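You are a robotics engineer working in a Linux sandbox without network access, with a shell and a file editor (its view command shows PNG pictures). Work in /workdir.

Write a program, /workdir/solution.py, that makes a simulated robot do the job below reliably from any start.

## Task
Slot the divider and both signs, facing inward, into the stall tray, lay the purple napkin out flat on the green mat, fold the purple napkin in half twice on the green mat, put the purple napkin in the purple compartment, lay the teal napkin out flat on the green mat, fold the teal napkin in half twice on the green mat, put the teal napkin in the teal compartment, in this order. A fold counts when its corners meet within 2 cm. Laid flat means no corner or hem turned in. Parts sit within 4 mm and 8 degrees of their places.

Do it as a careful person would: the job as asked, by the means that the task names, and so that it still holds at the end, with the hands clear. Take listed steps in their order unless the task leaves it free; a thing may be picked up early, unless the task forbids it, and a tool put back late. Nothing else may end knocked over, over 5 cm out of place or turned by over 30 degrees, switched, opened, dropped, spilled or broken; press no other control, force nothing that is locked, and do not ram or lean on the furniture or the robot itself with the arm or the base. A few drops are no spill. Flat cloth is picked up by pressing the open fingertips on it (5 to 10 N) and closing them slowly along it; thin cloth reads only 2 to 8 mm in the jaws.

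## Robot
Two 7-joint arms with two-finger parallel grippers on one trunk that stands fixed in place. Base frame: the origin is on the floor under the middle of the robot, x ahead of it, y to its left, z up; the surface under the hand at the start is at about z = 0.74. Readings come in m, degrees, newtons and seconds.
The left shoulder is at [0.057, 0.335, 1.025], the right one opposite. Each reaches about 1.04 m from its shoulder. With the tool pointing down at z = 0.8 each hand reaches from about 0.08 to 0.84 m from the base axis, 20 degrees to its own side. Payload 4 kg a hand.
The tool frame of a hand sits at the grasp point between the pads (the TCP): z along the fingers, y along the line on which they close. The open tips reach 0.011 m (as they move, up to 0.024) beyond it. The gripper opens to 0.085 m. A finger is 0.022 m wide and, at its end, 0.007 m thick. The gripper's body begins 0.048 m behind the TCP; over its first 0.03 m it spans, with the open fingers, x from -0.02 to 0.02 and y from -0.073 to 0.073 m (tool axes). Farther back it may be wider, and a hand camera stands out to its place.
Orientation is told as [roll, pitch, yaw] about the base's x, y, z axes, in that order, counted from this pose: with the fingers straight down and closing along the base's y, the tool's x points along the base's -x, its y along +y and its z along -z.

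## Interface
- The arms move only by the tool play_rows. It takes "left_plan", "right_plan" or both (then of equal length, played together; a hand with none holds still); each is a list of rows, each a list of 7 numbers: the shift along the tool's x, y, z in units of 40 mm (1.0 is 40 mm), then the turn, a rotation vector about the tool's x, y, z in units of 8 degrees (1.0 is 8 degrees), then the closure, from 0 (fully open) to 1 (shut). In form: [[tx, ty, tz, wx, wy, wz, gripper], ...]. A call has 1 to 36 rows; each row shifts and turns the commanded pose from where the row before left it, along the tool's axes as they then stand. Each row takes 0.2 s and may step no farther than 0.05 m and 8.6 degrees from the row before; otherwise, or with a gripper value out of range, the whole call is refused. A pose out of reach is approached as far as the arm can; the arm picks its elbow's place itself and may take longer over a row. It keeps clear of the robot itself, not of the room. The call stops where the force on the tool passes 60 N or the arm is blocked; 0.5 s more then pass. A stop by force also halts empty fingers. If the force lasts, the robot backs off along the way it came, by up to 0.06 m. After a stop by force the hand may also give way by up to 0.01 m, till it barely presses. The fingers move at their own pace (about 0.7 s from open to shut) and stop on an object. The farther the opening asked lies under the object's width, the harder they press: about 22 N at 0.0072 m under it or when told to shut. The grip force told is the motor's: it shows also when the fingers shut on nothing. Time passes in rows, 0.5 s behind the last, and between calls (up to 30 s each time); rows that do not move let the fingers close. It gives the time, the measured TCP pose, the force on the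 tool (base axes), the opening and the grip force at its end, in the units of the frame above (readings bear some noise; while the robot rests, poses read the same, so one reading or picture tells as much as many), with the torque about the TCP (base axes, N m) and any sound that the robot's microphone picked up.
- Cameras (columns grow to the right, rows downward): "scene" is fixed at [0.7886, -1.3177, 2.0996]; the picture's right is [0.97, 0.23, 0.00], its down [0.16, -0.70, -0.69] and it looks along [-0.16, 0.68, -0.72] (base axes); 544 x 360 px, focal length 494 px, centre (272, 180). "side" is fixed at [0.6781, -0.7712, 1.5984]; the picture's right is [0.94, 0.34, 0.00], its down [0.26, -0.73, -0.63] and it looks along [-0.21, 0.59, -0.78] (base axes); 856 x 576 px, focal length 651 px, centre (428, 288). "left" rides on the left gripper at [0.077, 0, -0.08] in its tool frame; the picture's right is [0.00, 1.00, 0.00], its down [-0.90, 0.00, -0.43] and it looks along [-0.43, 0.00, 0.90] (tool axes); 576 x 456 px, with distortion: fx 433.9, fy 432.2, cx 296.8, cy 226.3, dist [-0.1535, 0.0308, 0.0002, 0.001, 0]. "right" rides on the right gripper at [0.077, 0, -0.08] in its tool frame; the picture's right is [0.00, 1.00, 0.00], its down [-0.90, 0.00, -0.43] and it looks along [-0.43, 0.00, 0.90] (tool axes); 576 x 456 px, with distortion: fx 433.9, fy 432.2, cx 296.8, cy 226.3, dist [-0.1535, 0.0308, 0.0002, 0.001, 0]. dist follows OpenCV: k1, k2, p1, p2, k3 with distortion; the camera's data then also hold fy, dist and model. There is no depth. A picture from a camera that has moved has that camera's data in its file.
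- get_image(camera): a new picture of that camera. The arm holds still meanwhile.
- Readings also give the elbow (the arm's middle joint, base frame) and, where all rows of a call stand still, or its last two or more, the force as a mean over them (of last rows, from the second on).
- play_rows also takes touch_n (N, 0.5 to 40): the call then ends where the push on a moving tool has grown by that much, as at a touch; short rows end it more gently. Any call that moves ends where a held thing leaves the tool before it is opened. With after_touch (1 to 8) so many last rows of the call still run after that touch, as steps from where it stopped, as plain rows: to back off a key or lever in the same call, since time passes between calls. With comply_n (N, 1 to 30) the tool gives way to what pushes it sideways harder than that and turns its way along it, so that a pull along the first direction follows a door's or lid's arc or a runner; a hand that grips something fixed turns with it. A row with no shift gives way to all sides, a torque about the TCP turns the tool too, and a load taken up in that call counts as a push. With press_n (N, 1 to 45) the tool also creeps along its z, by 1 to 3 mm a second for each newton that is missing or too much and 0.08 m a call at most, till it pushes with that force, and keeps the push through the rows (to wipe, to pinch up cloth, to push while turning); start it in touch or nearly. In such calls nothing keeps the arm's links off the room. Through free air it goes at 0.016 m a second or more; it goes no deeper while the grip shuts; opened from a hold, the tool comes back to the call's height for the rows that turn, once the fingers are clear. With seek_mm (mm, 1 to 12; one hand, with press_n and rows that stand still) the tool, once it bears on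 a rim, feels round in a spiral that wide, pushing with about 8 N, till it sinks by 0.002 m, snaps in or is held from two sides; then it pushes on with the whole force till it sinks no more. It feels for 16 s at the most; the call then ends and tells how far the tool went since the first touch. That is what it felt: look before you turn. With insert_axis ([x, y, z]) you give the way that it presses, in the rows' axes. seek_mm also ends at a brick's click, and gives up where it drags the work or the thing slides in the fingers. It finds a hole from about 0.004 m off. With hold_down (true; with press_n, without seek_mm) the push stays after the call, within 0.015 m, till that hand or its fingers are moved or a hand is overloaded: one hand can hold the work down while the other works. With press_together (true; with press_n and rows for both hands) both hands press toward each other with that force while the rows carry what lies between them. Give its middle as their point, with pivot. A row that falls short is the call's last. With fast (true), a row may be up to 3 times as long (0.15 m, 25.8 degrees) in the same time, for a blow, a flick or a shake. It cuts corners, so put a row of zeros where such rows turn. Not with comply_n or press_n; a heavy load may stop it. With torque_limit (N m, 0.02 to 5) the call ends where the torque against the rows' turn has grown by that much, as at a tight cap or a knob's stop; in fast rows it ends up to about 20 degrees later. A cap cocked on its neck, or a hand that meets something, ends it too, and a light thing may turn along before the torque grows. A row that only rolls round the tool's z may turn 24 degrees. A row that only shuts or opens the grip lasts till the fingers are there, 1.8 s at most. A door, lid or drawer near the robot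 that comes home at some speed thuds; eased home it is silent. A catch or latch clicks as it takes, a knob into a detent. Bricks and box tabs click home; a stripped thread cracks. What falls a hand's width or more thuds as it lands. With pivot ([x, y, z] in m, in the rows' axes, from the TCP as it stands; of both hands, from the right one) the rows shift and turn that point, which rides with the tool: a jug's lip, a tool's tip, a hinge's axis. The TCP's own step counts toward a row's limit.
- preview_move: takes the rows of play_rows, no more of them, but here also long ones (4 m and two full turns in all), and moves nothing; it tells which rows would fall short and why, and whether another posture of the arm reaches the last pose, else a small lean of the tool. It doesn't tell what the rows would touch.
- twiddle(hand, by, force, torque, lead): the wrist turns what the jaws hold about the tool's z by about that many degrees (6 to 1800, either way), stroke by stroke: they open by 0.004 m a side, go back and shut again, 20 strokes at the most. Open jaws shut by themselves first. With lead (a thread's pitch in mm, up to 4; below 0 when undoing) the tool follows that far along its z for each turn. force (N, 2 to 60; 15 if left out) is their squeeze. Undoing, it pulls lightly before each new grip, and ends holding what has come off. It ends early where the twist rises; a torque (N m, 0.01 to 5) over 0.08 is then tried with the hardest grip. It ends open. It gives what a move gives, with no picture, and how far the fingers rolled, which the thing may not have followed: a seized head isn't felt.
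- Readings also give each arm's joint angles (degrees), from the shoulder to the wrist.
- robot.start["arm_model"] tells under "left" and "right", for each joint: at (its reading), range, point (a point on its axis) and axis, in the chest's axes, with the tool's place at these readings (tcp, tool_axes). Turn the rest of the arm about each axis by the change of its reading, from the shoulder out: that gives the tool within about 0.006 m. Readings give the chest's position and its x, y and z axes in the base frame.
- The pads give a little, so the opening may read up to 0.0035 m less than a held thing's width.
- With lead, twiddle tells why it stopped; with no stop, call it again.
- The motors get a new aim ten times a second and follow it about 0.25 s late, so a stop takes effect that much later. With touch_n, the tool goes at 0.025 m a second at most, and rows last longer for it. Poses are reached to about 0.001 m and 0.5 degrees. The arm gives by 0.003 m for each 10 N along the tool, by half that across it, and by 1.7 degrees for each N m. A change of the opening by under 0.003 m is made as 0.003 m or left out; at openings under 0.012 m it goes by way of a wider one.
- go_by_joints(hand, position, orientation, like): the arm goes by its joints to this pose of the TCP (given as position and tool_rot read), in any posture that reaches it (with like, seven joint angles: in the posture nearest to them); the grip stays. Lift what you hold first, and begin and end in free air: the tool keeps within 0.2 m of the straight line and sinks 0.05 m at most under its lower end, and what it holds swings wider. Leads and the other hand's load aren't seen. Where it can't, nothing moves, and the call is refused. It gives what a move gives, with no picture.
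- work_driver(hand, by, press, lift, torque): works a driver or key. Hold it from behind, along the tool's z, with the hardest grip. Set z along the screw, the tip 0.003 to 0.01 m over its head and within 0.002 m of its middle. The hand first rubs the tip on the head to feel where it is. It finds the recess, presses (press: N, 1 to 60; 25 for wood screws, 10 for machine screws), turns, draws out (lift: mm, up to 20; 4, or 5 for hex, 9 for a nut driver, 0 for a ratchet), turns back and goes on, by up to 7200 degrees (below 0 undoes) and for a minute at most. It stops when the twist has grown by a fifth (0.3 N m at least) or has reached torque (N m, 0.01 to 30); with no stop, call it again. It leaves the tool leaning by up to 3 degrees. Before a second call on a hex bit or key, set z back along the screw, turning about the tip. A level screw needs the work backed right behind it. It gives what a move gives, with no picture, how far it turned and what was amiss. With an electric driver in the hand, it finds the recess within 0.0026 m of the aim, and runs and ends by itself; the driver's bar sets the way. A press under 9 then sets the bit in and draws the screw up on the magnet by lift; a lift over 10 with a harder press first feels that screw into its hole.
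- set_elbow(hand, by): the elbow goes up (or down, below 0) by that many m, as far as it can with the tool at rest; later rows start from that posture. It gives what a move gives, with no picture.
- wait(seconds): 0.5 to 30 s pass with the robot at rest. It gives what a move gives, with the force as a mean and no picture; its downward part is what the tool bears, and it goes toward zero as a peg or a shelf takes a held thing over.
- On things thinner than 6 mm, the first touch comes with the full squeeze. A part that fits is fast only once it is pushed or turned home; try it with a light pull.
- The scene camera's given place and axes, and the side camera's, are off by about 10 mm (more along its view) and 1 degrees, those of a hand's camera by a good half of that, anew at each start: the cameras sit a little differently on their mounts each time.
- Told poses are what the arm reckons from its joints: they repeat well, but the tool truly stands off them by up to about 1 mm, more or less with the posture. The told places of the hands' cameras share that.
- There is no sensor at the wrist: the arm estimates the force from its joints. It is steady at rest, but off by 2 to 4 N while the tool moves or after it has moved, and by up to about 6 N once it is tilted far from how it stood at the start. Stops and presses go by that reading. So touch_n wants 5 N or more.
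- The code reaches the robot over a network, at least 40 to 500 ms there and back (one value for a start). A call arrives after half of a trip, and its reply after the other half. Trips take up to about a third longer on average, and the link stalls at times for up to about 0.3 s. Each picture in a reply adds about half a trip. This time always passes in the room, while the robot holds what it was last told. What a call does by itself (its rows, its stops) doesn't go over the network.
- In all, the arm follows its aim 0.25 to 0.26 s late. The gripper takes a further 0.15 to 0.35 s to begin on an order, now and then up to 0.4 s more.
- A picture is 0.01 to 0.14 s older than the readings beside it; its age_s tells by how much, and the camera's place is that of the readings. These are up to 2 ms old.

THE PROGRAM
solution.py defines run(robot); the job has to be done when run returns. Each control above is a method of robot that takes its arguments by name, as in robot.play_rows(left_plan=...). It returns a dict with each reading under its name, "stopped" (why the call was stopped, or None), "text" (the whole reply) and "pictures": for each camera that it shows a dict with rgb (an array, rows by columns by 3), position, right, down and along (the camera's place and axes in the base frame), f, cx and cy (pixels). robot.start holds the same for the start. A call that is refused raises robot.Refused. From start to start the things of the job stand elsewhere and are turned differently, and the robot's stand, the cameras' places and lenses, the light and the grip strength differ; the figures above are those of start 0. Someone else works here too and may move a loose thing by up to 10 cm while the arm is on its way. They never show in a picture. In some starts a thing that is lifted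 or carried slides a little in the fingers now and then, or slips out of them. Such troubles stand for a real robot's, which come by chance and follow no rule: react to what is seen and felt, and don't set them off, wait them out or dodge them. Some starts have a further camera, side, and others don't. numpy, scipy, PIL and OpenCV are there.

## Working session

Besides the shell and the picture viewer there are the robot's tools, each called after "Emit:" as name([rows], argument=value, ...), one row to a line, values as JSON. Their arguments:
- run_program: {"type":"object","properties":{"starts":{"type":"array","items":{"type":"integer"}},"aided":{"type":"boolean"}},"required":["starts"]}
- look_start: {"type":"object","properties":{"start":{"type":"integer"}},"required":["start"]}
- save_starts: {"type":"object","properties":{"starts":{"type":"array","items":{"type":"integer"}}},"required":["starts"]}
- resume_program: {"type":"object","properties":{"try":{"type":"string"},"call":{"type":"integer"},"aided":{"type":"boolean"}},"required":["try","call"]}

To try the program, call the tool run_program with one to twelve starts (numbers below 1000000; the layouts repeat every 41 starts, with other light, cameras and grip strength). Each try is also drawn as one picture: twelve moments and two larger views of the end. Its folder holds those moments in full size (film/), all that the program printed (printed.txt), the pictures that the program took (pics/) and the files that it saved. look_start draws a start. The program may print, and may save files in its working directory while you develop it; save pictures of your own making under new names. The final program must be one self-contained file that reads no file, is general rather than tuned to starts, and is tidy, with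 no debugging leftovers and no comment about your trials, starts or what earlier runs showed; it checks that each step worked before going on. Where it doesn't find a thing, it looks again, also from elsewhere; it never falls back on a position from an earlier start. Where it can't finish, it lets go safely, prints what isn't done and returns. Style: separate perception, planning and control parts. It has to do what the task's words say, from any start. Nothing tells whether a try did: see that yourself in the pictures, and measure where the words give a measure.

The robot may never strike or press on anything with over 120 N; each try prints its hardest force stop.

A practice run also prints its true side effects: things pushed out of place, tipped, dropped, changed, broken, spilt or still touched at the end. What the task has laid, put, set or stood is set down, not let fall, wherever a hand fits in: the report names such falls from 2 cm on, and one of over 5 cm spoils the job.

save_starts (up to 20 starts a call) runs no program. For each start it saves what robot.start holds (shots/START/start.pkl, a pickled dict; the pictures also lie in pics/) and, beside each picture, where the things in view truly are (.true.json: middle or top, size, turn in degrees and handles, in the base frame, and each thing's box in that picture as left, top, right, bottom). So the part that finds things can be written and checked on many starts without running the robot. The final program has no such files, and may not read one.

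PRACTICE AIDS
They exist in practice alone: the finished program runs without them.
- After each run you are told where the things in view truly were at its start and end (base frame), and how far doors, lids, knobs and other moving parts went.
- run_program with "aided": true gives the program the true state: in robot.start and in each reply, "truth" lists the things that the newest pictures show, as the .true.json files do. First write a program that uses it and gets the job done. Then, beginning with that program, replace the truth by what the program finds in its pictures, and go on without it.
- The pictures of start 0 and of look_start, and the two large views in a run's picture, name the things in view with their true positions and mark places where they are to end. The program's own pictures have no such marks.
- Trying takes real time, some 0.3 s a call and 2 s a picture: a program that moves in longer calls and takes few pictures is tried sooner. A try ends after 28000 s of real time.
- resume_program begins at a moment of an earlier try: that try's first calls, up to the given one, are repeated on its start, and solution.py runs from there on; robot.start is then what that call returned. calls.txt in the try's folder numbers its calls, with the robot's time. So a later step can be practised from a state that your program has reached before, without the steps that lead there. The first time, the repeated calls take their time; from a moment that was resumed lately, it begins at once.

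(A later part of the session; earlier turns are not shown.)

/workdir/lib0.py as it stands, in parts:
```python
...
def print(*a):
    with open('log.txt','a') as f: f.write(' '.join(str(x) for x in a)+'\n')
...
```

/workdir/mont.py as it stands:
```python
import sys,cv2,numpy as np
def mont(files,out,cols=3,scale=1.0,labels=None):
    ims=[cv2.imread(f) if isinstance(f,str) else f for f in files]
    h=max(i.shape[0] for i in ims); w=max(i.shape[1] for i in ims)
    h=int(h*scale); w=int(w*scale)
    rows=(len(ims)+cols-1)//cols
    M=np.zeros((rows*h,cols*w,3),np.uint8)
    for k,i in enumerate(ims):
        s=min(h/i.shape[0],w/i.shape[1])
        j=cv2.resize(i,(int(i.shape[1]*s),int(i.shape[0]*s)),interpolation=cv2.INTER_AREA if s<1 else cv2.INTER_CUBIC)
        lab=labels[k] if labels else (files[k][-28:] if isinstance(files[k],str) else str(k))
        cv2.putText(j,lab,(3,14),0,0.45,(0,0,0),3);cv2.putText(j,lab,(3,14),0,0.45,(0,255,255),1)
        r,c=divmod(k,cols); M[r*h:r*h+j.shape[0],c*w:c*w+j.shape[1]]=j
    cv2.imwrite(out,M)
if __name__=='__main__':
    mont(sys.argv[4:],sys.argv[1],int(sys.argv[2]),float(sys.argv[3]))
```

```bash
cd /workdir && cat lib0.py && echo ------------------- && cat ex17.py
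```

```text
import time, pickle
import numpy as np, cv2
from scipy.spatial.transform import Rotation as Rot
def print(*a):
    with open('log.txt','a') as f: f.write(' '.join(str(x) for x in a)+'\n')
R0=np.diag([-1.,1.,-1.])
def rot_from(rpy): return Rot.from_euler('xyz',rpy,degrees=True).as_matrix()@R0
def rpy_from(R): return Rot.from_matrix(R@R0.T).as_euler('xyz',degrees=True)
def down(yaw=0,pitch=0,roll=0): return rot_from([roll,pitch,yaw])
class Kin:
    def __init__(s,start,h):
        m=start['arm_model'][h]; s.h=h
        s.at=np.radians(m['at']); s.lim=np.radians(m['range']); c=np.array(start['chest position'])
        s.pt=np.array(m['point'])+c; s.ax=np.array(m['axis']); s.ax/=np.linalg.norm(s.ax,axis=1)[:,None]; s.tcp=np.array(m['tcp'])+c; s.R=np.array(m['tool_axes']).T
    def fk(s,q):
        R=np.eye(3); t=np.zeros(3); P=[];A=[]
        for i in range(7):
            P.append(R@s.pt[i]+t); A.append(R@s.ax[i])
            Ri=Rot.from_rotvec(s.ax[i]*(q[i]-s.at[i])).as_matrix(); t=t+R@(s.pt[i]-Ri@s.pt[i]); R=R@Ri
        return R@s.tcp+t,R@s.R,np.array(P),np.array(A)
    def ik(s,p,R,yaw):
        sh=s.pt[1]; b=np.arctan2(p[1]-sh[1],p[0]-sh[0])
        sg=np.sign(s.ax[0][2])
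        nom=np.array([sg*b,0.7,0,1.5,0,0.9,sg*(np.radians(yaw-180)-b)]); q=nom.copy()
        for it in range(100):
            x,Q,P,A=s.fk(q); e=np.r_[p-x,Rot.from_matrix(R@Q.T).as_rotvec()*0.3]
            J=np.vstack([np.cross(A,x-P).T,A.T*0.3]); Jp=J.T@np.linalg.inv(J@J.T+1e-4*np.eye(6))
            pull=np.zeros(7); pull[2]=-q[2]
            q=np.clip(q+np.clip(Jp@e+(np.eye(7)-Jp@J)@pull*(0.5 if it<80 else 0),-.3,.3),s.lim[:,0],s.lim[:,1])
        return np.degrees(q),np.linalg.norm(e)
class Ctl:
    def __init__(s,robot):
        s.r=robot; s.last=robot.start; s.grip={h:float(np.clip(1-robot.start[h+'_grip_width']/0.085,0,1)) for h in('left','right')}; s.n=0; s.v=False; s.yaw={}; s.kin={h:Kin(robot.start,h) for h in('left','right')} if 'arm_model' in robot.start else None
        for h in s.grip:
            if robot.start[h+'_finger_force']>5: s.grip[h]=1.0
    def pose(s,h): return np.array(s.last[h+'_position']),rot_from(s.last[h+'_tool_rot'])
    def rows(s,h,path):
        p,R=s.pose(h); out=[]
        for q,Q,g in path:
            out.append([*(R.T@(q-p)/0.04),*(np.degrees(Rot.from_matrix(R.T@Q).as_rotvec())/8),g]); p,R=q,Q
        return [[float(x) for x in r] for r in out]
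    def line(s,h,q,Q=None,g=None,step=0.04,n=None,start=None):
        p,R=start or s.pose(h); q=np.array(q,float); Q=R if Q is None else Q; g=s.grip[h] if g is None else g
        w=Rot.from_matrix(R.T@Q).as_rotvec()
        if n is None: n=max(1,int(np.ceil(max(np.linalg.norm(q-p)/step,np.degrees(np.linalg.norm(w))/8))))
        return [(p+(q-p)*t,R@Rot.from_rotvec(w*t).as_matrix(),g) for t in np.arange(1,n+1)/n]
    def play(s,paths,**kw):
        n=max(len(p) for p in paths.values())
        paths={h:p+[p[-1]]*(n-len(p)) for h,p in paths.items()}
        for i in range(0,n,36):
            t=time.time()
            s.last=s.r.play_rows(**{h+'_plan':s.rows(h,p[i:i+36]) for h,p in paths.items()},**kw)
            for h,p in paths.items():
                s.grip[h]=p[min(i+35,n-1)][2]
                L=s.last; err=np.linalg.norm(np.array(L[h+'_position'])-p[min(i+35,n-1)][0])
                if s.v or (err>0.012 and 'press_n' not in kw) or (L['stopped'] and 'held thing' not in L['stopped']): print(f"[{L['clock']:.0f}]",h[0],L[h+'_position'],L[h+'_tool_rot'],'F',L[h+'_wrist_force'],'w',L[h+'_grip_width'],'err',round(err,4),(L['stopped'] or '')[:70])
            for l in s.last['text'].split('\n'):
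                if not l.startswith(('left_','right_','clock','chest','left joints','right joints','stopped in row','stops so')): print('     TXT',l[:60])
            if s.last['stopped']: break
        return s.last
    def go(s,h,q,Q=None,g=None,step=0.04,**kw): return s.play({h:s.line(h,q,Q,g,step)},**kw)
    def jump(s,h,p,yaw,pitch=0,roll=0):
        R=Rot.from_euler('xy',[roll,pitch],degrees=True).as_matrix()@down(yaw)
        kw={}
        if s.kin:
            q,e=s.kin[h].ik(np.array(p),R,yaw); kw['like']=[float(x) for x in q]
        s.last=s.r.go_by_joints(hand=h,position=[float(x) for x in p],orientation=[float(x) for x in rpy_from(R)],**kw)
        print('jump',h,np.round(kw.get('like',0)),s.last[h+'_joint angles'],s.last[h+'_position'],s.last['clock'])
    def shot(s,cam,name):
        t=time.time()
        r=s.r.get_image(camera=cam); p=r['pictures'][cam]
        pickle.dump((p,r.get('truth')),open(name+'.pkl','wb')); cv2.imwrite(name+'.png',p['rgb'][...,::-1])
        pass
        return r
def thing(r,name):
    return [t for t in r.get('truth',[]) if t['name']==name]
def nap(c,name,tag,cam='side'):
    r=c.shot(cam,tag)
    t=thing(r,name+' napkin')
    if t:
        t=t[0]; k=np.array(t['own_corners']); D=np.linalg.norm(k[:,None]-k[None],axis=2)*1000
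        print('NAP',tag,' '.join('(%d,%d,%d)'%tuple(np.round(p*1000-[0,0,740])) for p in k),'top',round(t['top_z']*1000-740),'open',t['lies_open'],'d01,12,23,30,02,13',[int(D[i,j]) for i,j in[(0,1),(1,2),(2,3),(3,0),(0,2),(1,3)]]); return t
def gw(w): return float(np.clip(1-w/0.085,0,1))
def hold(c,hands,n,g=None,**kw):
    return c.play({h:[(*c.pose(h),c.grip[h] if g is None else g)]*n for h in hands},**kw)

def pinch(c,spec,w=0.085,f=7,n=12):
    hs=list(spec)
    zt=0.752+0.0125*(1-(w/0.085)**3)
    c.play({h:c.line(h,[*spec[h][0][:2],0.83],spec[h][1],gw(w)) for h in hs})
    c.play({h:c.line(h,[*spec[h][0][:2],zt+0.008]) for h in hs})
    c.play({h:[(*c.pose(h),c.grip[h])]*6 for h in hs},press_n=f)
    c.play({h:[(*c.pose(h),g) for g in np.linspace(c.grip[h],1,n)]+[(*c.pose(h),1)]*2 for h in hs},press_n=f)
    print('pinch',[(c.last[h+'_grip_width'],c.last[h+'_position'][2]) for h in hs])
def rel(c,hs,d,step=0.01,g=None,**kw):
    c.play({h:c.line(h,c.pose(h)[0]+d,g=g,step=step) for h in hs},**kw)

def tilt(ax,deg): return Rot.from_euler(ax,deg,degrees=True).as_matrix()
def tipz(w): return 0.752+0.0125*(1-(w/0.085)**3)
def slide(c,h,a,b,Ra,Rb=None,f=5):
    c.go(h,[*a,0.82],Ra,0); c.go(h,[*a,0.758]); hold(c,[h],4,press_n=f)
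    c.go(h,[*b,c.pose(h)[0][2]],Rb,step=0.015,press_n=f)
    c.go(h,[*b,0.85])
def tips(c,h):
    p,R=c.pose(h); return p+R[:,2]*0.024
def curve(c,hs,keys,step=0.012,**kw):
    """keys: list of (dx,dy,z_above_table,Rtilt) of the tips from where they are now."""
    P={}
    for h in hs:
        t0=tips(c,h); _,Rn=c.pose(h); yaw=np.degrees(np.arctan2(-Rn[1,0],-Rn[0,0])) if h not in c.yaw else c.yaw[h]
        P[h]=[(t0,Rn)]+[(np.array([t0[0]+k[0],t0[1]+k[1],0.74+k[2]]),k[3]@down(yaw)) for k in keys]
    out={h:[] for h in hs}
    for i in range(len(keys)):
        n=max(len(c.line(h,*P[h][i+1],step=step,start=P[h][i])) for h in hs)
        for h in hs: out[h]+=[(p-R[:,2]*0.024,R,g) for p,R,g in c.line(h,*P[h][i+1],n=n,start=P[h][i])]
    c.play(out,**kw)
I=np.eye(3)

STARTS={(0.5335, 0.331, 0.9964): 0, (0.4833, 0.2488, 1.0653): 1, (0.5284, 0.3383, 0.9846): 2, (0.487, 0.2409, 1.0376): 3, (0.5157, 0.3558, 1.0051): 4, (0.4751, 0.2639, 1.0007): 5, (0.4854, 0.2438, 1.0739): 6, (0.4846, 0.2462, 0.9977): 7, (0.5158, 0.2852, 1.0341): 8, (0.4108, 0.2068, 1.0904): 9, (0.4908, 0.2333, 1.0186): 10, (0.5058, 0.3281, 0.9946): 11, (0.4797, 0.255, 1.032): 12, (0.4965, 0.3278, 1.0663): 13, (0.4611, 0.4523, 1.0508): 14, (0.5199, 0.304, 0.9912): 15, (0.4824, 0.2508, 1.0566): 16, (0.4798, 0.2555, 0.9939): 17, (0.4867, 0.5735, 1.0375): 18, (0.4683, 0.2761, 1.0531): 19, (0.5131, 0.3606, 1.026): 20, (0.4766, 0.2608, 1.0366): 21, (0.4892, 0.2363, 1.0577): 22, (0.4501, 0.3049, 1.0645): 23, (0.5729, 0.3661, 0.9868): 24, (0.55, 0.2972, 0.9842): 25, (0.4666, 0.2798, 1.086): 26, (0.4611, 0.436, 1.0864): 27, (0.4778, 0.3647, 1.0546): 28, (0.4457, 0.312, 1.054): 29, (0.4629, 0.2839, 1.0819): 30, (0.4859, 0.3966, 0.984): 31, (0.539, 0.3349, 0.9918): 32, (0.476, 0.2615, 1.016): 33, (0.5005, 0.2089, 0.984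): 34, (0.4974, 0.313, 1.0673): 35, (0.5027, 0.2059, 1.0439): 36, (0.4688, 0.2744, 1.0606): 37, (0.4885, 0.2376, 1.006): 38, (0.5168, 0.3334, 0.9976): 39, (0.482, 0.2498, 1.0647): 40, (0.4762, 0.2598, 1.0531): 41, (0.4179, 0.1921, 1.0847): 42}
def start_no(robot):
    p=np.array(robot.start['left_position']); return min(STARTS.items(),key=lambda kv:np.linalg.norm(np.array(kv[0])-p))[1]
def mat_of(robot): return np.array(thing(robot.start,'green mat')[0]['top'][:2])

def napt(c,name,tag):
    t=thing(c.last,name+' napkin')
    if not t: print('NAP',tag,'not seen'); return
    t=t[0];k=np.array(t['own_corners']); D=np.linalg.norm(k[:,None]-k[None],axis=2)*1000
    print('NAP',tag,' '.join('(%d,%d,%d)'%tuple(np.round(p*1000-[0,0,740])) for p in k),'top',round(t['top_z']*1000-740),'open',t['lies_open'],[int(D[i,j]) for i,j in[(0,1),(1,2),(2,3),(3,0),(0,2),(1,3)]]); return t
def turn(c,h,p,yaw):
    """by rows, the way joint 7 allows"""
    p0,R=c.pose(h); q=c.last[h+'_joint angles']; sg=1 if h=='right' else -1
    y0=np.degrees(np.arctan2(-R[1,0],-R[0,0])); sh=np.array([0.06,0.33*-sg]); b=np.degrees(np.arctan2(*(p0[:2]-sh)[::-1]))
    est=180+b+sg*q[6]; y0+=360*np.round((est-y0)/360)
    n=int(max(abs(yaw-y0)/8,np.linalg.norm(p-p0)/0.04))+1
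    c.play({h:[(p0+(np.array(p)-p0)*t,down(y0+(yaw-y0)*t),c.grip[h]) for t in np.arange(1,n+1)/n]})
    print('turn',h,round(y0),yaw,np.round(c.last[h+'_joint angles']))
def slide(c,h,a,b,Ra,Rb=None,f=5,step=0.012):
    c.go(h,[*a,0.82],Ra,0); c.go(h,[*a,0.756]); hold(c,[h],5,press_n=f)
    print('slide0',c.last[h+'_position'],c.last[h+'_wrist_force'])
    c.play({h:[(*c.pose(h),0)]*4+c.line(h,[*b,c.pose(h)[0][2]],Rb,step=step)},press_n=f)
    print('slide1',c.last[h+'_position'],c.last[h+'_wrist_force'])
    c.go(h,[*b,0.85])
def touch(c,spec,w,f):
    hs=list(spec)
    c.play({h:c.line(h,[*spec[h][0][:2],0.83],spec[h][1],gw(w)) for h in hs})
    c.play({h:c.line(h,[*spec[h][0][:2],tipz(w)+0.005],spec[h][1]) for h in hs})
    c.play({h:[(*c.pose(h),c.grip[h])]*6 for h in hs},press_n=f)
    print('touch',[(c.last[h+'_position'][2],c.last[h+'_wrist_force'][2]) for h in hs])
def close(c,hs,ws,f):
    c.play({h:[(*c.pose(h),c.grip[h])]*2+[(*c.pose(h),gw(w)) for w in ws] for h in hs},press_n=f)
    print('close',round(c.last['clock'],1),[(c.last[h+'_grip_width'],c.last[h+'_position'][2],c.last[h+'_wrist_force'][2]) for h in hs])
def grab(c,spec,w=0.085,f=7,tries=3,thr=0.001):
    hs=list(spec)
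    for k in range(tries):
        touch(c,{h:(np.array(spec[h][0])+spec[h][1][:2,0]*[0,0.006,-0.006][k]*(1 if h=='left' else 1),spec[h][1]) for h in hs},w,f)
        close(c,hs,list(np.arange(w-0.004,0.0125,-0.004))+[0,0],f)
        if all(c.last[h+'_grip_width']>thr for h in hs): return True
        close(c,hs,list(np.arange(0.013,w,0.008))+[w],f)
        rel(c,hs,[0,0,0.03],step=0.02); napt(c,'purple','retry')
    return False
def lay(c,H,d,tag,back=0.10,tl=20,w=0.085,extra=0.015,name='purple',ro=0.03):
    d=np.array([*d,0.]); ax=np.cross([0,0,1],d); T=lambda a:Rot.from_rotvec(ax*np.radians(a)).as_matrix()
    K=lambda s,z,a:(d[0]*s,d[1]*s,z,T(a))
    curve(c,H,[K(0,0.05,0),K(-back,0.135,0)],step=0.01); t=nap(c,name,tag+'2')
    L=0.135-(min(k[2] for k in t['own_corners'])-0.74); print('L',round(L,3),[c.last[h+'_grip_width'] for h in H])
    curve(c,H,[K(0,L+0.004,0),K(0.07,L-0.014,tl/2)],step=0.008); napt(c,name,tag+'3')
    curve(c,H,[K(0.03+extra/2,0.045,tl*0.8),K(0.045+extra,0.008,tl)],step=0.008); nap(c,name,tag+'4')
    rel(c,H,[0,0,0],g=gw(ro)); napt(c,name,tag+'open')
    rel(c,H,d*0.03+[0,0,0.03]);rel(c,H,[0.0,0,0.06],step=0.03)
def plough(c,spec,w,f=7,share=1.0,dw=0.004):
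    """spec: hand -> (point of the inner pad face, unit dir from outer to inner finger, R). inner finger stays (share=1)."""
    hs=list(spec)
    touch(c,{h:(np.array(spec[h][0])-np.array(spec[h][1])*w/2,spec[h][2]) for h in hs},w,f)
    ws=list(np.arange(w-dw,0.0125,-dw))+[0,0]
    c.play({h:[(*c.pose(h),c.grip[h])]*2+[(c.pose(h)[0]+np.array([*spec[h][1],0])*(w-x)/2*share,c.pose(h)[1],gw(x)) for x in ws] for h in hs},press_n=f)
    print('plough',round(c.last['clock'],1),[(c.last[h+'_grip_width'],c.last[h+'_position']) for h in hs])
    return all(c.last[h+'_grip_width']>0.0004 for h in hs)
def prep(robot):
    c=Ctl(robot); s=start_no(robot); m=mat_of(robot)
    t=thing(robot.start,'purple napkin')[0]; a=np.array(t['centre'][:2])
    turn(c,'right',[m[0],m[1]-0.35,0.95],90)
    turn(c,'left',[a[0],a[1]-0.1,0.95],270)
    slide(c,'left',a+[0,-0.126],m+[-0.01,-0.126],down(270))
    c.go('left',[m[0],m[1]+0.2,0.9])
    t=napt(c,'purple','d0')
    return c,s,m,t

# ---- general two-hand folding
def lean(d,a): return Rot.from_rotvec(np.cross([0,0,1],[d[0],d[1],0])*np.radians(a)).as_matrix()
def curve2(c,base,keys,step=0.010,**kw):
    """keys: (dxy, z of the tips over the table, lean matrix[, g]) from where the tips are"""
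    hs=list(base); P={}
    for h in hs:
        t0=tips(c,h); P[h]=[(t0,c.pose(h)[1])]+[(np.array([t0[0]+k[0][0],t0[1]+k[0][1],0.74+k[1]]),k[2]@base[h]) for k in keys]
    out={h:[] for h in hs}
    for i in range(len(keys)):
        n=max(len(c.line(h,*P[h][i+1],step=step,start=P[h][i])) for h in hs)
        g=keys[i][3] if len(keys[i])>3 else None
        for h in hs: out[h]+=[(p-R[:,2]*0.024,R,g_) for p,R,g_ in c.line(h,*P[h][i+1],g=g,n=n,start=P[h][i])]
    c.play(out,**kw)
def over(c,spec,z=0.86,wide=0.05):
    """spec: hand -> (xy, yaw). go there, first a little farther apart"""
    hs=list(spec); mid=np.mean([spec[h][0] for h in hs],0)
    for h in sorted(hs,key=lambda h:np.linalg.norm(c.pose(h)[0][:2]-mid)):
        sg=1 if h=='left' else -1
        turn(c,h,np.array([spec[h][0][0],mid[1]+sg*0.22,0.93]),spec[h][1])
    c.play({h:c.line(h,[*(spec[h][0]+(spec[h][0]-mid)/max(1e-6,np.linalg.norm(spec[h][0]-mid))*wide),z],g=0) for h in hs})
def lay2(c,base,d,tag,name,back=0.09,tl=25,rv=1,L=0.108,cam='left',drag=0.06):
    d=np.array(d,float); H=list(base); K=lambda s,z,a,*g:(d*s,z,lean(d,a),*g)
    curve2(c,base,[K(0,0.05,0),K(-back,0.135,0)]); t=nap(c,name,tag+'2')
    print('L',round(0.135-(min(k[2] for k in t['own_corners'])-0.74),3),[c.last[h+'_grip_width'] for h in H])
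    curve2(c,base,[K(0,L+0.006,0),K(0.07,L-0.014,tl/2)],step=0.008); napt(c,name,tag+'3')
    curve2(c,base,[K(drag*0.6,0.045,tl*0.8),K(drag,0.008,tl)],step=0.008); nap(c,name,tag+'4',cam)
    if rv==1:
        rel(c,H,[0,0,0],g=gw(0.03)); nap(c,name,tag+'5',cam)
        rel(c,H,[*(d*0.03),0.03])
    if rv==2:
        rel(c,H,[0,0,0],g=gw(0.014)); nap(c,name,tag+'5',cam)
        rel(c,H,[*(d*0.05),0.0],step=0.006)
    if rv==3:
        rel(c,H,[0,0,0],g=gw(0.03)); nap(c,name,tag+'5',cam)
        curve2(c,base,[K(0.01,0.005,0),K(0.06,0.005,0)],step=0.006)
    nap(c,name,tag+'6',cam)
    curve2(c,base,[K(0,0.04,tl/2),K(0,0.12,0)],step=0.03)
def park(c,m):
    c.play({'left':c.line('left',c.pose('left')[0]+[0,0.22,0.08]),'right':c.line('right',c.pose('right')[0]+[0,-0.22,0.08])})
def inspect(c,name,tag):
    t=thing(c.last,name+' napkin'); k=np.array(t[0]['centre'][:2]) if t else mat_of(c.r)
    turn(c,'right',np.array([k[0]-0.0,k[1],0.93]),180); rel(c,['right'],[0,0,0],g=0)
    return nap(c,name,tag,'right')

def home(c,h,p,yaw):
    for k in range(2):
        q,e=c.kin[h].ik(np.array(p),down(yaw),yaw)
        c.last=c.r.go_by_joints(hand=h,position=[float(x) for x in p],orientation=[0.,0.,float((yaw+180)%360-180)],like=[float(x) for x in q])
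        d=np.array(c.last[h+'_joint angles'])-q
        print('home',h,np.round(q),np.round(c.last[h+'_joint angles']),c.last['clock'])
        if abs(d).max()<40: break
def turn(c,h,p,yaw):
    p0,R=c.pose(h); q=c.last[h+'_joint angles']; sg=1 if h=='right' else -1
    y0=np.degrees(np.arctan2(-R[1,0],-R[0,0])); sh=np.array([0.06,0.33*-sg]); b=np.degrees(np.arctan2(*(p0[:2]-sh)[::-1]))
    est=180+b+sg*q[6]; y0+=360*np.round((est-y0)/360); w=Rot.from_matrix(R@down(y0).T).as_rotvec()
    n=int(max((abs(yaw-y0)+np.degrees(np.linalg.norm(w)))/8,np.linalg.norm(p-p0)/0.04))+1
    c.play({h:[(p0+(np.array(p)-p0)*t,Rot.from_rotvec(w*(1-t)).as_matrix()@down(y0+(yaw-y0)*t),c.grip[h]) for t in np.arange(1,n+1)/n]})
def close(c,hs,ws,f):
    ws=list(ws)
    for k in range(4):
        c.play({h:[(*c.pose(h),c.grip[h] if k==0 else gw(ws[0]))]*2+[(*c.pose(h),gw(w)) for w in ws] for h in hs},press_n=f)
        if not c.last['stopped']: break
        now=max(c.last[h+'_grip_width'] for h in hs); ws=[w for w in ws if (w<now-0.002 if ws[-1]<ws[0] else w>now+0.002)] or ws[-1:]
    print('close',round(c.last['clock'],1),[c.last[h+'_grip_width'] for h in hs])
def slide(c,h,a,b,Ra,Rb=None,f=5,step=0.012):
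    c.go(h,[*a,0.82],Ra,0); c.go(h,[*a,0.756]); hold(c,[h],5,press_n=f)
    c.play({h:[(*c.pose(h),0)]*4+c.line(h,[*b,c.pose(h)[0][2]],Rb,step=step)},press_n=f)
    c.go(h,[*b,0.85])
def prep(robot,dx=-0.01,dy=0):
    c=Ctl(robot); s=start_no(robot); m=mat_of(robot)
    t=thing(robot.start,'purple napkin')[0]; a=np.array(t['centre'][:2])
    home(c,'right',[m[0],m[1]-0.35,1.0],90)
    home(c,'left',[a[0]+0.03,a[1]-0.1,1.0],270)
    slide(c,'left',a+[0,-0.126],m+[dx,dy-0.126],down(270))
    c.go('left',[m[0],m[1]+0.2,0.9])
    return c,s,m,napt(c,'purple','d0')
def rep(c,name,tag,d=None,hs=None):
    t=thing(c.last,name+' napkin')
    if not t: print(tag,'not seen'); return
    t=t[0]; k=np.array(t['own_corners']); D=np.linalg.norm(k[:,None]-k[None],axis=2)*1000
    if d is None: o=k.mean(0); d=np.array([1.,0])
    else: o=np.mean([tips(c,h) for h in hs],0)
    u=(k[:,:2]-o[:2])@d*1000; v=(k[:,:2]-o[:2])@np.array([-d[1],d[0]])*1000
    print(tag,' '.join('(%d,%d,%d)'%(a,b,z*1000-740) for a,b,z in zip(u,v,k[:,2])),'top',round(t['top_z']*1000-740),t['lies_open'],'MAX',int(D.max()) if D.max()<200 else np.sort(D[np.triu_indices(4,1)])[:2].astype(int)); return t
def goto(c,base,mid,z,a,d,step=0.012):
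    now=np.mean([tips(c,h) for h in base],0)
    curve2(c,base,[(np.array(mid)-now[:2],z,lean(d,a))],step=step)
def safe(f):
    def g(robot):
        try: f(robot)
        except Exception:
            import traceback; print(traceback.format_exc()[-600:])
    return g

def down_at(c,P,R,w,f):
    H=list(P)
    c.play({h:c.line(h,[*P[h],tipz(w)+0.03],R[h],gw(w))+[(np.array([*P[h],tipz(w)+z]),R[h],gw(w)) for z in(0.03,0.03,0.018,0.008,0.004)] for h in H})
    c.play({h:[(*c.pose(h),c.grip[h])]*5 for h in H},press_n=f)
def cl(c,H,ws,f):
    for k in range(3):
        c.play({h:[(*c.pose(h),c.grip[h] if k==0 else gw(ws[0]))]*2+[(*c.pose(h),gw(w)) for w in ws] for h in H},press_n=f)
        if not c.last['stopped']: break
        now=max(c.last[h+'_grip_width'] for h in H); ws=[w for w in ws if (w<now-0.002 if ws[-1]<ws[0] else w>now+0.002)] or ws[-1:]
def drag(c,h,a,b,R,f=5):
    off=-R[:2,2]*0.011
    down_at(c,{h:np.array(a)+off},{h:R},0.085,f)
    c.play({h:[(*c.pose(h),0)]*4+c.line(h,[*(np.array(b)+off),c.pose(h)[0][2]],R,step=0.012)},press_n=f)
    rel(c,[h],[0,0,0.08],step=0.04)
def ramp(c,base,d,start,L,r1,r2,a,name,tag,step=0.012):
    H=list(base); K=lambda s,z,a:(d*s,z,lean(d,a))
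    curve2(c,base,[K(0,0.06,0),K(0,L+0.022,0)],step=0.015)
    goto(c,base,start,L+0.022,a,d,step=0.02); hold(c,H,2)
    t=rep(c,name,tag+' hang',d,H); print('  w',[c.last[h+'_grip_width'] for h in H]); c.shot('side',tag+'h')
    curve2(c,base,[K(0,L+0.008,a),K(r1,L-0.04,a),K(r1+r2,0.008,a)],step=step); rep(c,name,tag+'  END',d,H)
    rel(c,H,[0,0,0],g=gw(0.014)); rel(c,H,[*(d*0.025),0.004],step=0.006)
    curve2(c,base,[K(0.005,0.04,a/2),K(0,0.13,0)],step=0.03)

SG={'left':1,'right':-1}; YW={'left':270,'right':90}; X=np.array([1.,0]); Y=np.array([0,1.])
def Rz(a): return Rot.from_euler('z',a,degrees=True).as_matrix()
def sq(c,n,tag):
    t=thing(c.last,n+' napkin')
    if not t: print(tag,'unseen'); return
    k=np.array(t[0]['own_corners'])[:,:2]; e=[np.linalg.norm(k[i]-k[(i+1)%4])*1000 for i in range(4)]; d=k[3]-k[0]+k[2]-k[1]; a=np.degrees(np.arctan2(d[1],d[0]))
    if tag: print(tag,np.round((k.mean(0)-mat_of(c.r))*1000).astype(int),'rot %.1f'%a,np.round(e).astype(int),t[0]['lies_open'])
    return k.mean(0),a
def shut(c,H,w,f,dw=0.004):
    cl(c,H,list(np.arange(w-dw,0.003,-dw))+[0]*(2+int(dw>0.01)*2),f); return [c.last[h+'_grip_width'] for h in H]
def ramp(c,base,d,start,L,r1,r2,a,name,tag,step=0.012):
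    H=list(base); K=lambda s,z,a:(d*s,z,lean(d,a))
    curve2(c,{h:c.pose(h)[1] for h in H},[K(0,0.06,0),K(0,L+0.022,0)],step=0.015)
    goto(c,base,start,L+0.022,a,d,step=0.02); hold(c,H,2)
    w=[c.last[h+'_grip_width'] for h in H]
    if min(w)<0.001: print('  w',w)
    curve2(c,base,[K(0,L+0.008,a),K(r1,L-0.04,a),K(r1+r2,0.008,a)],step=step)
    rel(c,H,[0,0,0],g=gw(0.014)); rel(c,H,[*(d*0.025),0.004],step=0.006)
    curve2(c,base,[K(0.005,0.04,a/2),K(0,0.13,0)],step=0.03)
def pull(c,h,a,b,R,f=9,step=0.012):
    down_at(c,{h:a},{h:R},0.085,f)
    c.play({h:[(*c.pose(h),0)]*3+c.line(h,[*b,c.pose(h)[0][2]],R,step=step)},press_n=f)
    rel(c,[h],[0,0,0.06],step=0.04)
-------------------
SS=[34,35,36,37,38,39,40,0,2,5,6,7]
def mx(c,n):
    k=np.array(thing(c.last,n+' napkin')[0]['own_corners']); return int(np.linalg.norm(k[:,None,:2]-k[None,:,:2],axis=2).max()*1000)
@safe
def run(robot):
    c=Ctl(robot); s=start_no(robot); m=mat_of(robot); i=SS.index(s)
    a=np.array(thing(robot.start,'purple napkin')[0]['centre'][:2]); fy=m[1]-np.clip(m[1],-0.05,0.05)
    home(c,'right',[m[0]+0.1,m[1]-0.3,1.08],90); home(c,'left',[a[0]+0.13,a[1],1.08],270)
    c.shot('right','cr0'); c.shot('left','cl0'); c.shot('scene','cs0')
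    turn(c,'right',np.array([m[0]+0.1,m[1]-0.15,0.98]),180); c.shot('right','cr1')
    turn(c,'right',np.array([m[0]+0.05,m[1]-0.15,1.0]),250); c.shot('right','cr2')
    turn(c,'right',np.array([m[0],m[1]-0.35,1.0]),90)
    turn(c,'left',np.array([m[0]+0.1,m[1]+0.2,0.98]),170); c.shot('left','cl1')
    turn(c,'left',np.array([a[0]+0.03,a[1]-0.1,0.96]),270); c.shot('left','cl2')
    for j,n in enumerate(('purple','teal')):
        F=(i//4+j)%3; V=(i//2+j)%2; TR=(i+2*j+i//4)%4
        print('#',n,'F',F,'V',V,'TR',TR); N=n[0]
        T=lambda:thing(c.last,n+' napkin')[0]; top=lambda:round(T()['top_z']*1000-740)
        if n=='teal':
            turn(c,'left',np.array([m[0]+0.2,m[1]+0.325,0.95]),180); c.shot('left','t00')
            a,r=sq(c,n,''); off=X*(-0.14+0.010)
            pull(c,'left',a+off,np.array([m[0]+0.012,a[1]])+off,lean(X,4)@down(180))
            turn(c,'left',np.array([m[0],a[1]-0.1,0.9]),270)
        c.shot('left',N+'01'); a,r=sq(c,n,''); R=Rz(r)
        down_at(c,{'left':a-R[:2,1]*0.130},{'left':lean(Y,4)@down(270+r)},0.085,8)
        c.play({'left':[(*c.pose('left'),0)]*3+c.line('left',[m[0]-0.01,fy-0.130,c.pose('left')[0][2]],lean(Y,4)@down(270),step=0.012)},press_n=8)
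        rel(c,['left'],[0,0,0.06],step=0.04); c.go('left',[m[0],fy+0.05,1.0],down(270)); c.shot('left',N+'02'); ctr,r=sq(c,n,'slid'); e=Rz(r)[:2,1]
        H=['left','right']; w,off=[(0.030,0.002),(0.027,0.0),(0.027,0.002)][F]
        P={h:ctr+e*0.118*SG[h]+X*off*(1-2*(i%2)) for h in H}; over(c,{h:(P[h],YW[h]) for h in H},wide=0)
        base={h:down(YW[h]+r) for h in H}; tot=0
        for k in range(3):
            down_at(c,P,base,w,12); ws=shut(c,H,w,12,0.1); tot+=w; print('pinch',w,top(),ws)
            if min(ws)>0.0012: break
            rel(c,H,[0,0,0.002],g=gw(0.014)); rel(c,H,[0,0,0.035],step=0.02); w=[0.056,0.085,0][k]
        ramp(c,base,Rz(r)[:2,0],[m[0]-0.14,fy],0.14-tot/2+0.006,0.13,0.11,22,n,N+'1')
        park(c,m); k=np.array(T()['centre'][:2]); turn(c,'right',np.array([*k,0.93]),180); rel(c,['right'],[0,0,0],g=0); c.shot('right',N+'1e'); t=rep(c,n,'FOLD1')
        if t['lies_open']>0.6 or t['lies_open']<0.3: print('bad fold'); return
        k=np.array(t['own_corners'])[:,:2]; o=np.argsort(k[:,1]); e=k[o[2:]].mean(0)-k[o[:2]].mean(0); e/=np.linalg.norm(e); u=np.array([e[1],-e[0]])
        yaw=180+np.degrees(np.arctan2(-e[0],e[1])); w=0.057; dw=[0.012,0.004][V]; tot=0
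        H=['right']; P={'right':k.mean(0)+u*0.055}; B={'right':down(yaw)}; base={'right':down(180)}
        for k in range(2):
            down_at(c,P,B,w,10); ws=shut(c,H,w,10,dw); print('pinch2',top(),ws); c.shot('right',N+'_22'); tot+=w
            if ws[0]>0.0018 or k: break
            rel(c,H,[0,0,0.002],g=gw(0.014)); rel(c,H,[0,0,0.05],step=0.02); w=0.04
        g=np.array(thing(robot.start,n+' compartment')[0]['top'][:2]); x=m[0]+0.03
        ramp(c,base,-Y,[x,m[1]+0.17],0.14-tot/2+0.006,0.13,0.11,30,n,N+'2')
        k=np.array(T()['centre'][:2]); turn(c,'right',np.array([*k,0.9]),180); rel(c,['right'],[0,0,0],g=0); c.shot('right',N+'2e'); t=rep(c,n,'FOLD2')
        k=np.array(t['own_corners'])[:,:2].mean(0); cr=k+[0.062,-0.137]
        w,ins,yw=[(0.04,0.012,180),(0.05,0.036,180),(0.04,0.016,90),(0.058,0.021,180)][TR]; P=cr+Y*ins; base={'right':down(yw)}
        if yw!=180: turn(c,'right',np.array([*P,0.85]),yw)
        down_at(c,{'right':P},base,w,10); c.shot('right',N+'_30')
        ws=shut(c,H,w,10,0.006); log=[ws,top(),mx(c,n)]; c.shot('right',N+'_31')
        d=-Y; gx=g[0]-0.002; end=[0.046,0.030,0.055,0.030][TR]
        if TR==2:
            goto(c,base,P+d*0.03,0.055,20,d); goto(c,base,[gx,g[1]+0.13],0.06,20,d); log.append(mx(c,n)); goto(c,base,[gx,g[1]+0.01],0.06,20,d); al=10
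        else:
            goto(c,base,P,0.15,0,d); goto(c,base,[gx,g[1]+0.14],0.13,25,d,step=0.02); log.append(mx(c,n)); goto(c,base,[gx,g[1]+0.07],0.115,25,d); goto(c,base,[gx,g[1]+0.02],0.06,25,d); al=25
        goto(c,base,[gx,g[1]-end+0.015],0.04,al,d); goto(c,base,[gx,g[1]-end],0.014,al,d); log.append(mx(c,n)); c.shot('right',N+'_32')
        rel(c,H,[0,0,0],g=gw(0.014)); rel(c,H,-c.pose('right')[1][:,2]*0.045,step=0.008); print('TR',log)
        turn(c,'right',np.array([g[0]-0.01,g[1],0.93]),180); rel(c,H,[0,0,0],g=0); c.shot('right',N+'_33'); t=rep(c,n,'FINAL'); print(np.round(np.array(t['centre'][:2])-g,3))
        turn(c,'right',np.array([m[0],m[1]-0.35,1.0]),90)
```

View /workdir/start0/pics/000_side.png

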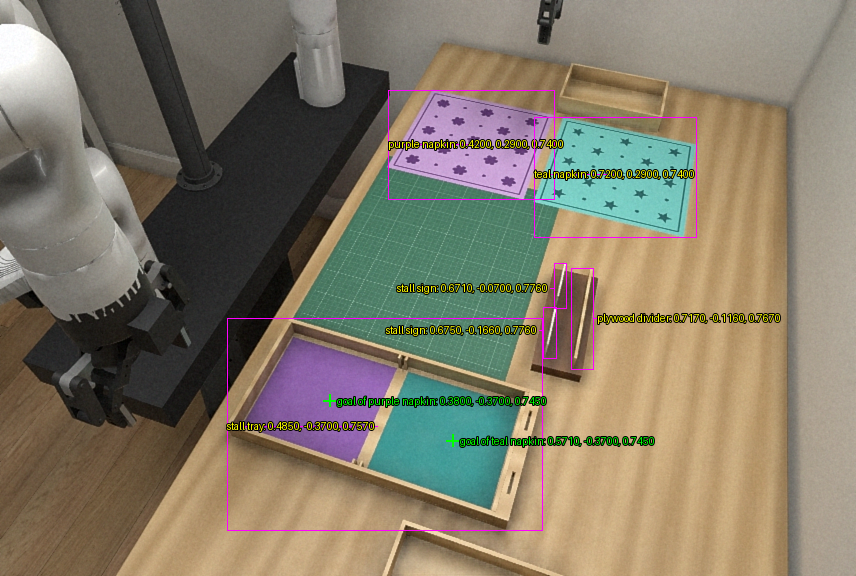

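```bash
cd /workdir && python -c "
import json
d=json.load(open('shots/0/pics/000_side.true.json')) if __import__('os').path.exists('shots/0/pics/000_side.true.json') else None
print(type(d))
for t in (d if isinstance(d,list) else d.get('things',d)): print(json.dumps(t)[:700])
"; ls runs/004_start0 runs/021_start0 shots/0 shots/0/pics
```

```text
<class 'dict'>
{"name": "plywood divider", "centre": [0.717, -0.116, 0.767], "size": [0.183, 0.004, 0.044], "yaw": -87.0, "tilt": 0, "foot_top_z": [0.745, 0.789], "box": [571, 268, 593, 369]}
{"name": "stall sign", "centre": [0.671, -0.07, 0.776], "size": [0.072, 0.002, 0.06], "yaw": -87.0, "tilt": 0, "foot_top_z": [0.746, 0.806], "box": [554, 263, 566, 308]}
{"name": "stall sign", "centre": [0.675, -0.166, 0.776], "size": [0.072, 0.002, 0.06], "yaw": -87.0, "tilt": 0, "foot_top_z": [0.746, 0.806], "box": [543, 307, 556, 358]}
{"name": "purple napkin", "centre": [0.42, 0.29, 0.74], "corners": [[0.28, 0.43, 0.74], [0.28, 0.15, 0.74], [0.56, 0.15, 0.74], [0.56, 0.43, 0.74]], "top_z": 0.74, "own_corners": [[0.28, 0.43, 0.74], [0.28, 0.15, 0.74], [0.56, 0.15, 0.74], [0.56, 0.43, 0.74]], "lies_open": 1.0, "box": [388, 90, 554, 199]}
{"name": "green mat", "top": [0.45, -0.035, 0.74], "size": [0.44, 0.36], "yaw": -90.0}
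{"name": "purple compartment", "top": [0.38, -0.37, 0.745], "size": [0.182, 0.183], "yaw": -90.0}
{"name": "teal napkin", "centre": [0.72, 0.29, 0.74], "corners": [[0.58, 0.43, 0.74], [0.58, 0.15, 0.74], [0.86, 0.15, 0.74], [0.86, 0.43, 0.74]], "top_z": 0.74, "own_corners": [[0.58, 0.43, 0.74], [0.58, 0.15, 0.74], [0.86, 0.15, 0.74], [0.86, 0.43, 0.74]], "lies_open": 1.0, "box": [534, 117, 696, 237]}
{"name": "teal compartment", "top": [0.571, -0.37, 0.745], "size": [0.182, 0.183], "yaw": -90.0}
{"name": "stall tray", "centre": [0.485, -0.37, 0.757], "size": [0.196, 0.406, 0.034], "yaw": -90.0, "tilt": 0, "foot_top_z": [0.74, 0.774], "box": [227, 318, 542, 530]}
runs/004_start0:
a1.pkl
a1.png
a2.pkl
a2.png
a3.pkl
a3.png
a4.pkl
a4.png
a5.pkl
a5.png
a6.pkl
a6.png
a7.pkl
a7.png
a8.pkl
a8.png
a9.pkl
a9.png
calls.txt
film
film.png
pics
printed.txt
solution.py

runs/021_start0:
calls.txt
cl0.pkl
cl0.png
cl1.pkl
cl1.png
cl2.pkl
cl2.png
cr0.pkl
cr0.png
cr1.pkl
cr1.png
cr2.pkl
cr2.png
cs0.pkl
cs0.png
film
film.png
log.txt
p01.pkl
p01.png
p02.pkl
p02.png
p1e.pkl
p1e.png
p2e.pkl
p2e.png
p_22.pkl
p_22.png
p_30.pkl
p_30.png
p_31.pkl
p_31.png
p_32.pkl
p_32.png
p_33.pkl
p_33.png
pics
printed.txt
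solution.py
t00.pkl
t00.png
t01.pkl
t01.png
t02.pkl
t02.png
t1e.pkl
t1e.png
t2e.pkl
t2e.png
t_22.pkl
t_22.png
t_30.pkl
t_30.png
t_31.pkl
t_31.png
t_32.pkl
t_32.png
t_33.pkl
t_33.png

shots/0:
pics
start.pkl

shots/0/pics:
000_left.json
000_left.png
000_left.true.json
000_right.json
000_right.png
000_right.true.json
000_scene.json
000_scene.png
000_scene.true.json
000_side.json
000_side.png
000_side.true.json
```

```bash
cd /workdir && python -c "
from mont import mont
mont(['runs/004_start0/a%d.png'%i for i in range(1,10)],'v/m.png',3,1.0,['a%d'%i for i in range(1,10)])
import pickle,numpy as np
for i in range(1,10):
    p,t=pickle.load(open('runs/004_start0/a%d.pkl'%i,'rb')); print(i,np.round(p['position'],3),np.round(p['along'],2),np.round(p['right'],2))
"
```

```text
1 [ 0.422 -0.371  1.03 ] [ 0.43  0.   -0.9 ] [0. 1. 0.]
2 [ 0.402 -0.37   0.93 ] [ 0.43  0.   -0.9 ] [0. 1. 0.]
3 [ 0.573 -0.369  0.93 ] [ 0.42  0.   -0.91] [0. 1. 0.]
4 [ 0.583 -0.371  0.916] [ 0.02 -0.   -1.  ] [-0.  1. -0.]
5 [ 0.541 -0.12   0.949] [ 0.43 -0.   -0.9 ] [-0.01  1.   -0.  ]
6 [ 0.496 -0.119  0.86 ] [ 0.77  0.   -0.64] [0.   1.   0.01]
7 [ 0.699 -0.198  0.96 ] [ 0.    0.43 -0.9 ] [-1. -0. -0.]
8 [ 0.678 -0.447  0.931] [-0.    0.43 -0.9 ] [-1. -0.  0.]
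9 [ 0.474 -0.407  0.91 ] [ 0.    0.43 -0.9 ] [-1. -0. -0.]
```

View /workdir/v/m.png

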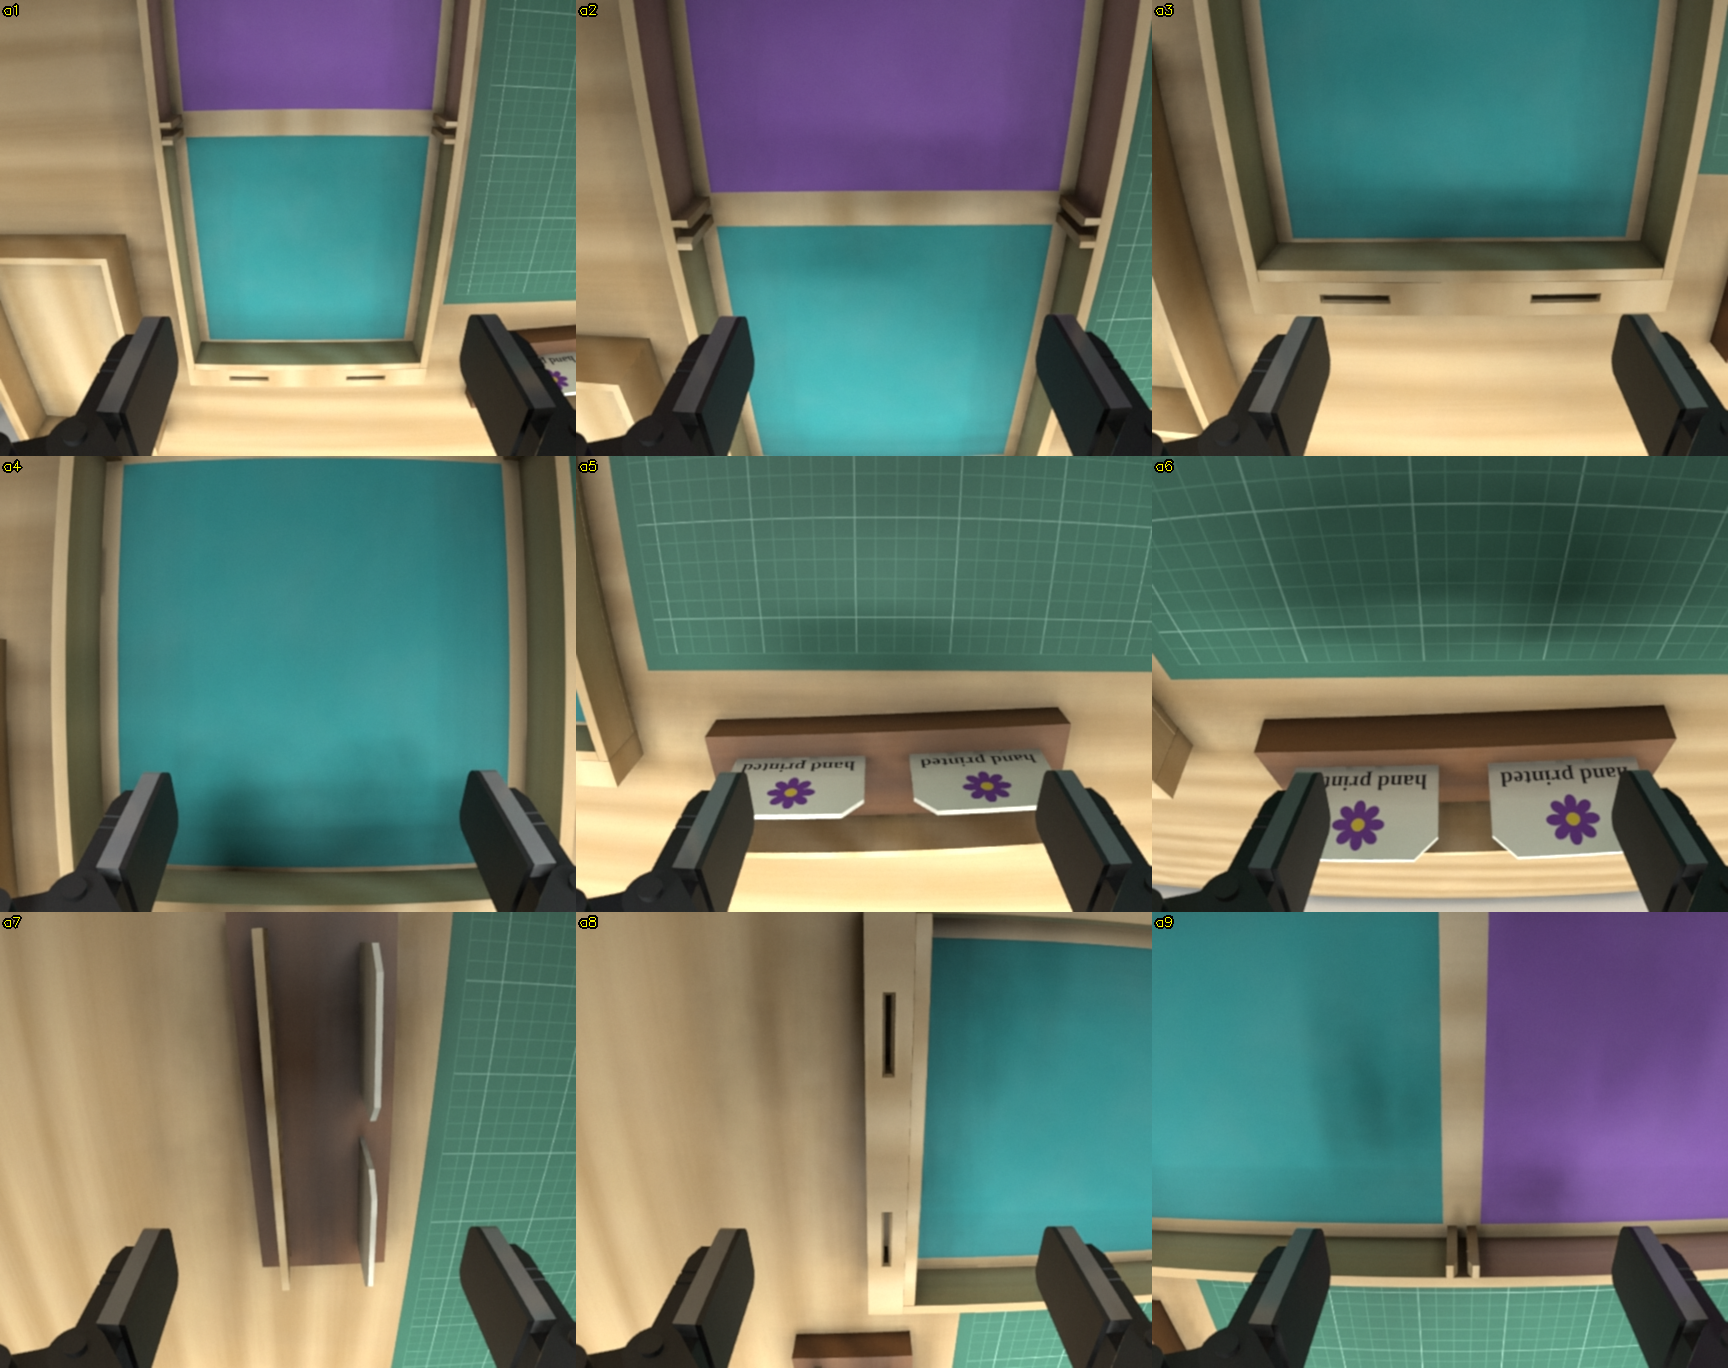

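```bash
cd /workdir && python -c "
from mont import mont
import glob
fs=[];lb=[]
for r in ['021_start0','021_start34','020_start22','017_start18']:
    g=glob.glob('runs/'+r)
    if not g: print('no',r); continue
    for n in ['cr0','cr1','cr2']:
        fs.append('runs/%s/%s.png'%(r,n)); lb.append(r+n)
print(fs)
mont(fs,'v/m.png',3,0.8,lb)
"; ls -d runs/017* runs/020* runs/021* | tr '\n' ' '
```

```text
['runs/021_start0/cr0.png', 'runs/021_start0/cr1.png', 'runs/021_start0/cr2.png', 'runs/021_start34/cr0.png', 'runs/021_start34/cr1.png', 'runs/021_start34/cr2.png', 'runs/020_start22/cr0.png', 'runs/020_start22/cr1.png', 'runs/020_start22/cr2.png', 'runs/017_start18/cr0.png', 'runs/017_start18/cr1.png', 'runs/017_start18/cr2.png']
runs/017_start1 runs/017_start10 runs/017_start11 runs/017_start13 runs/017_start14 runs/017_start17 runs/017_start18 runs/017_start19 runs/017_start3 runs/017_start4 runs/017_start8 runs/017_start9 runs/020_start20 runs/020_start21 runs/020_start22 runs/020_start23 runs/020_start24 runs/020_start25 runs/020_start27 runs/020_start28 runs/020_start29 runs/020_start31 runs/020_start32 runs/020_start33 runs/021_start0 runs/021_start2 runs/021_start34 runs/021_start35 runs/021_start36 runs/021_start37 runs/021_start38 runs/021_start39 runs/021_start40 runs/021_start5 runs/021_start6 runs/021_start7 
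```

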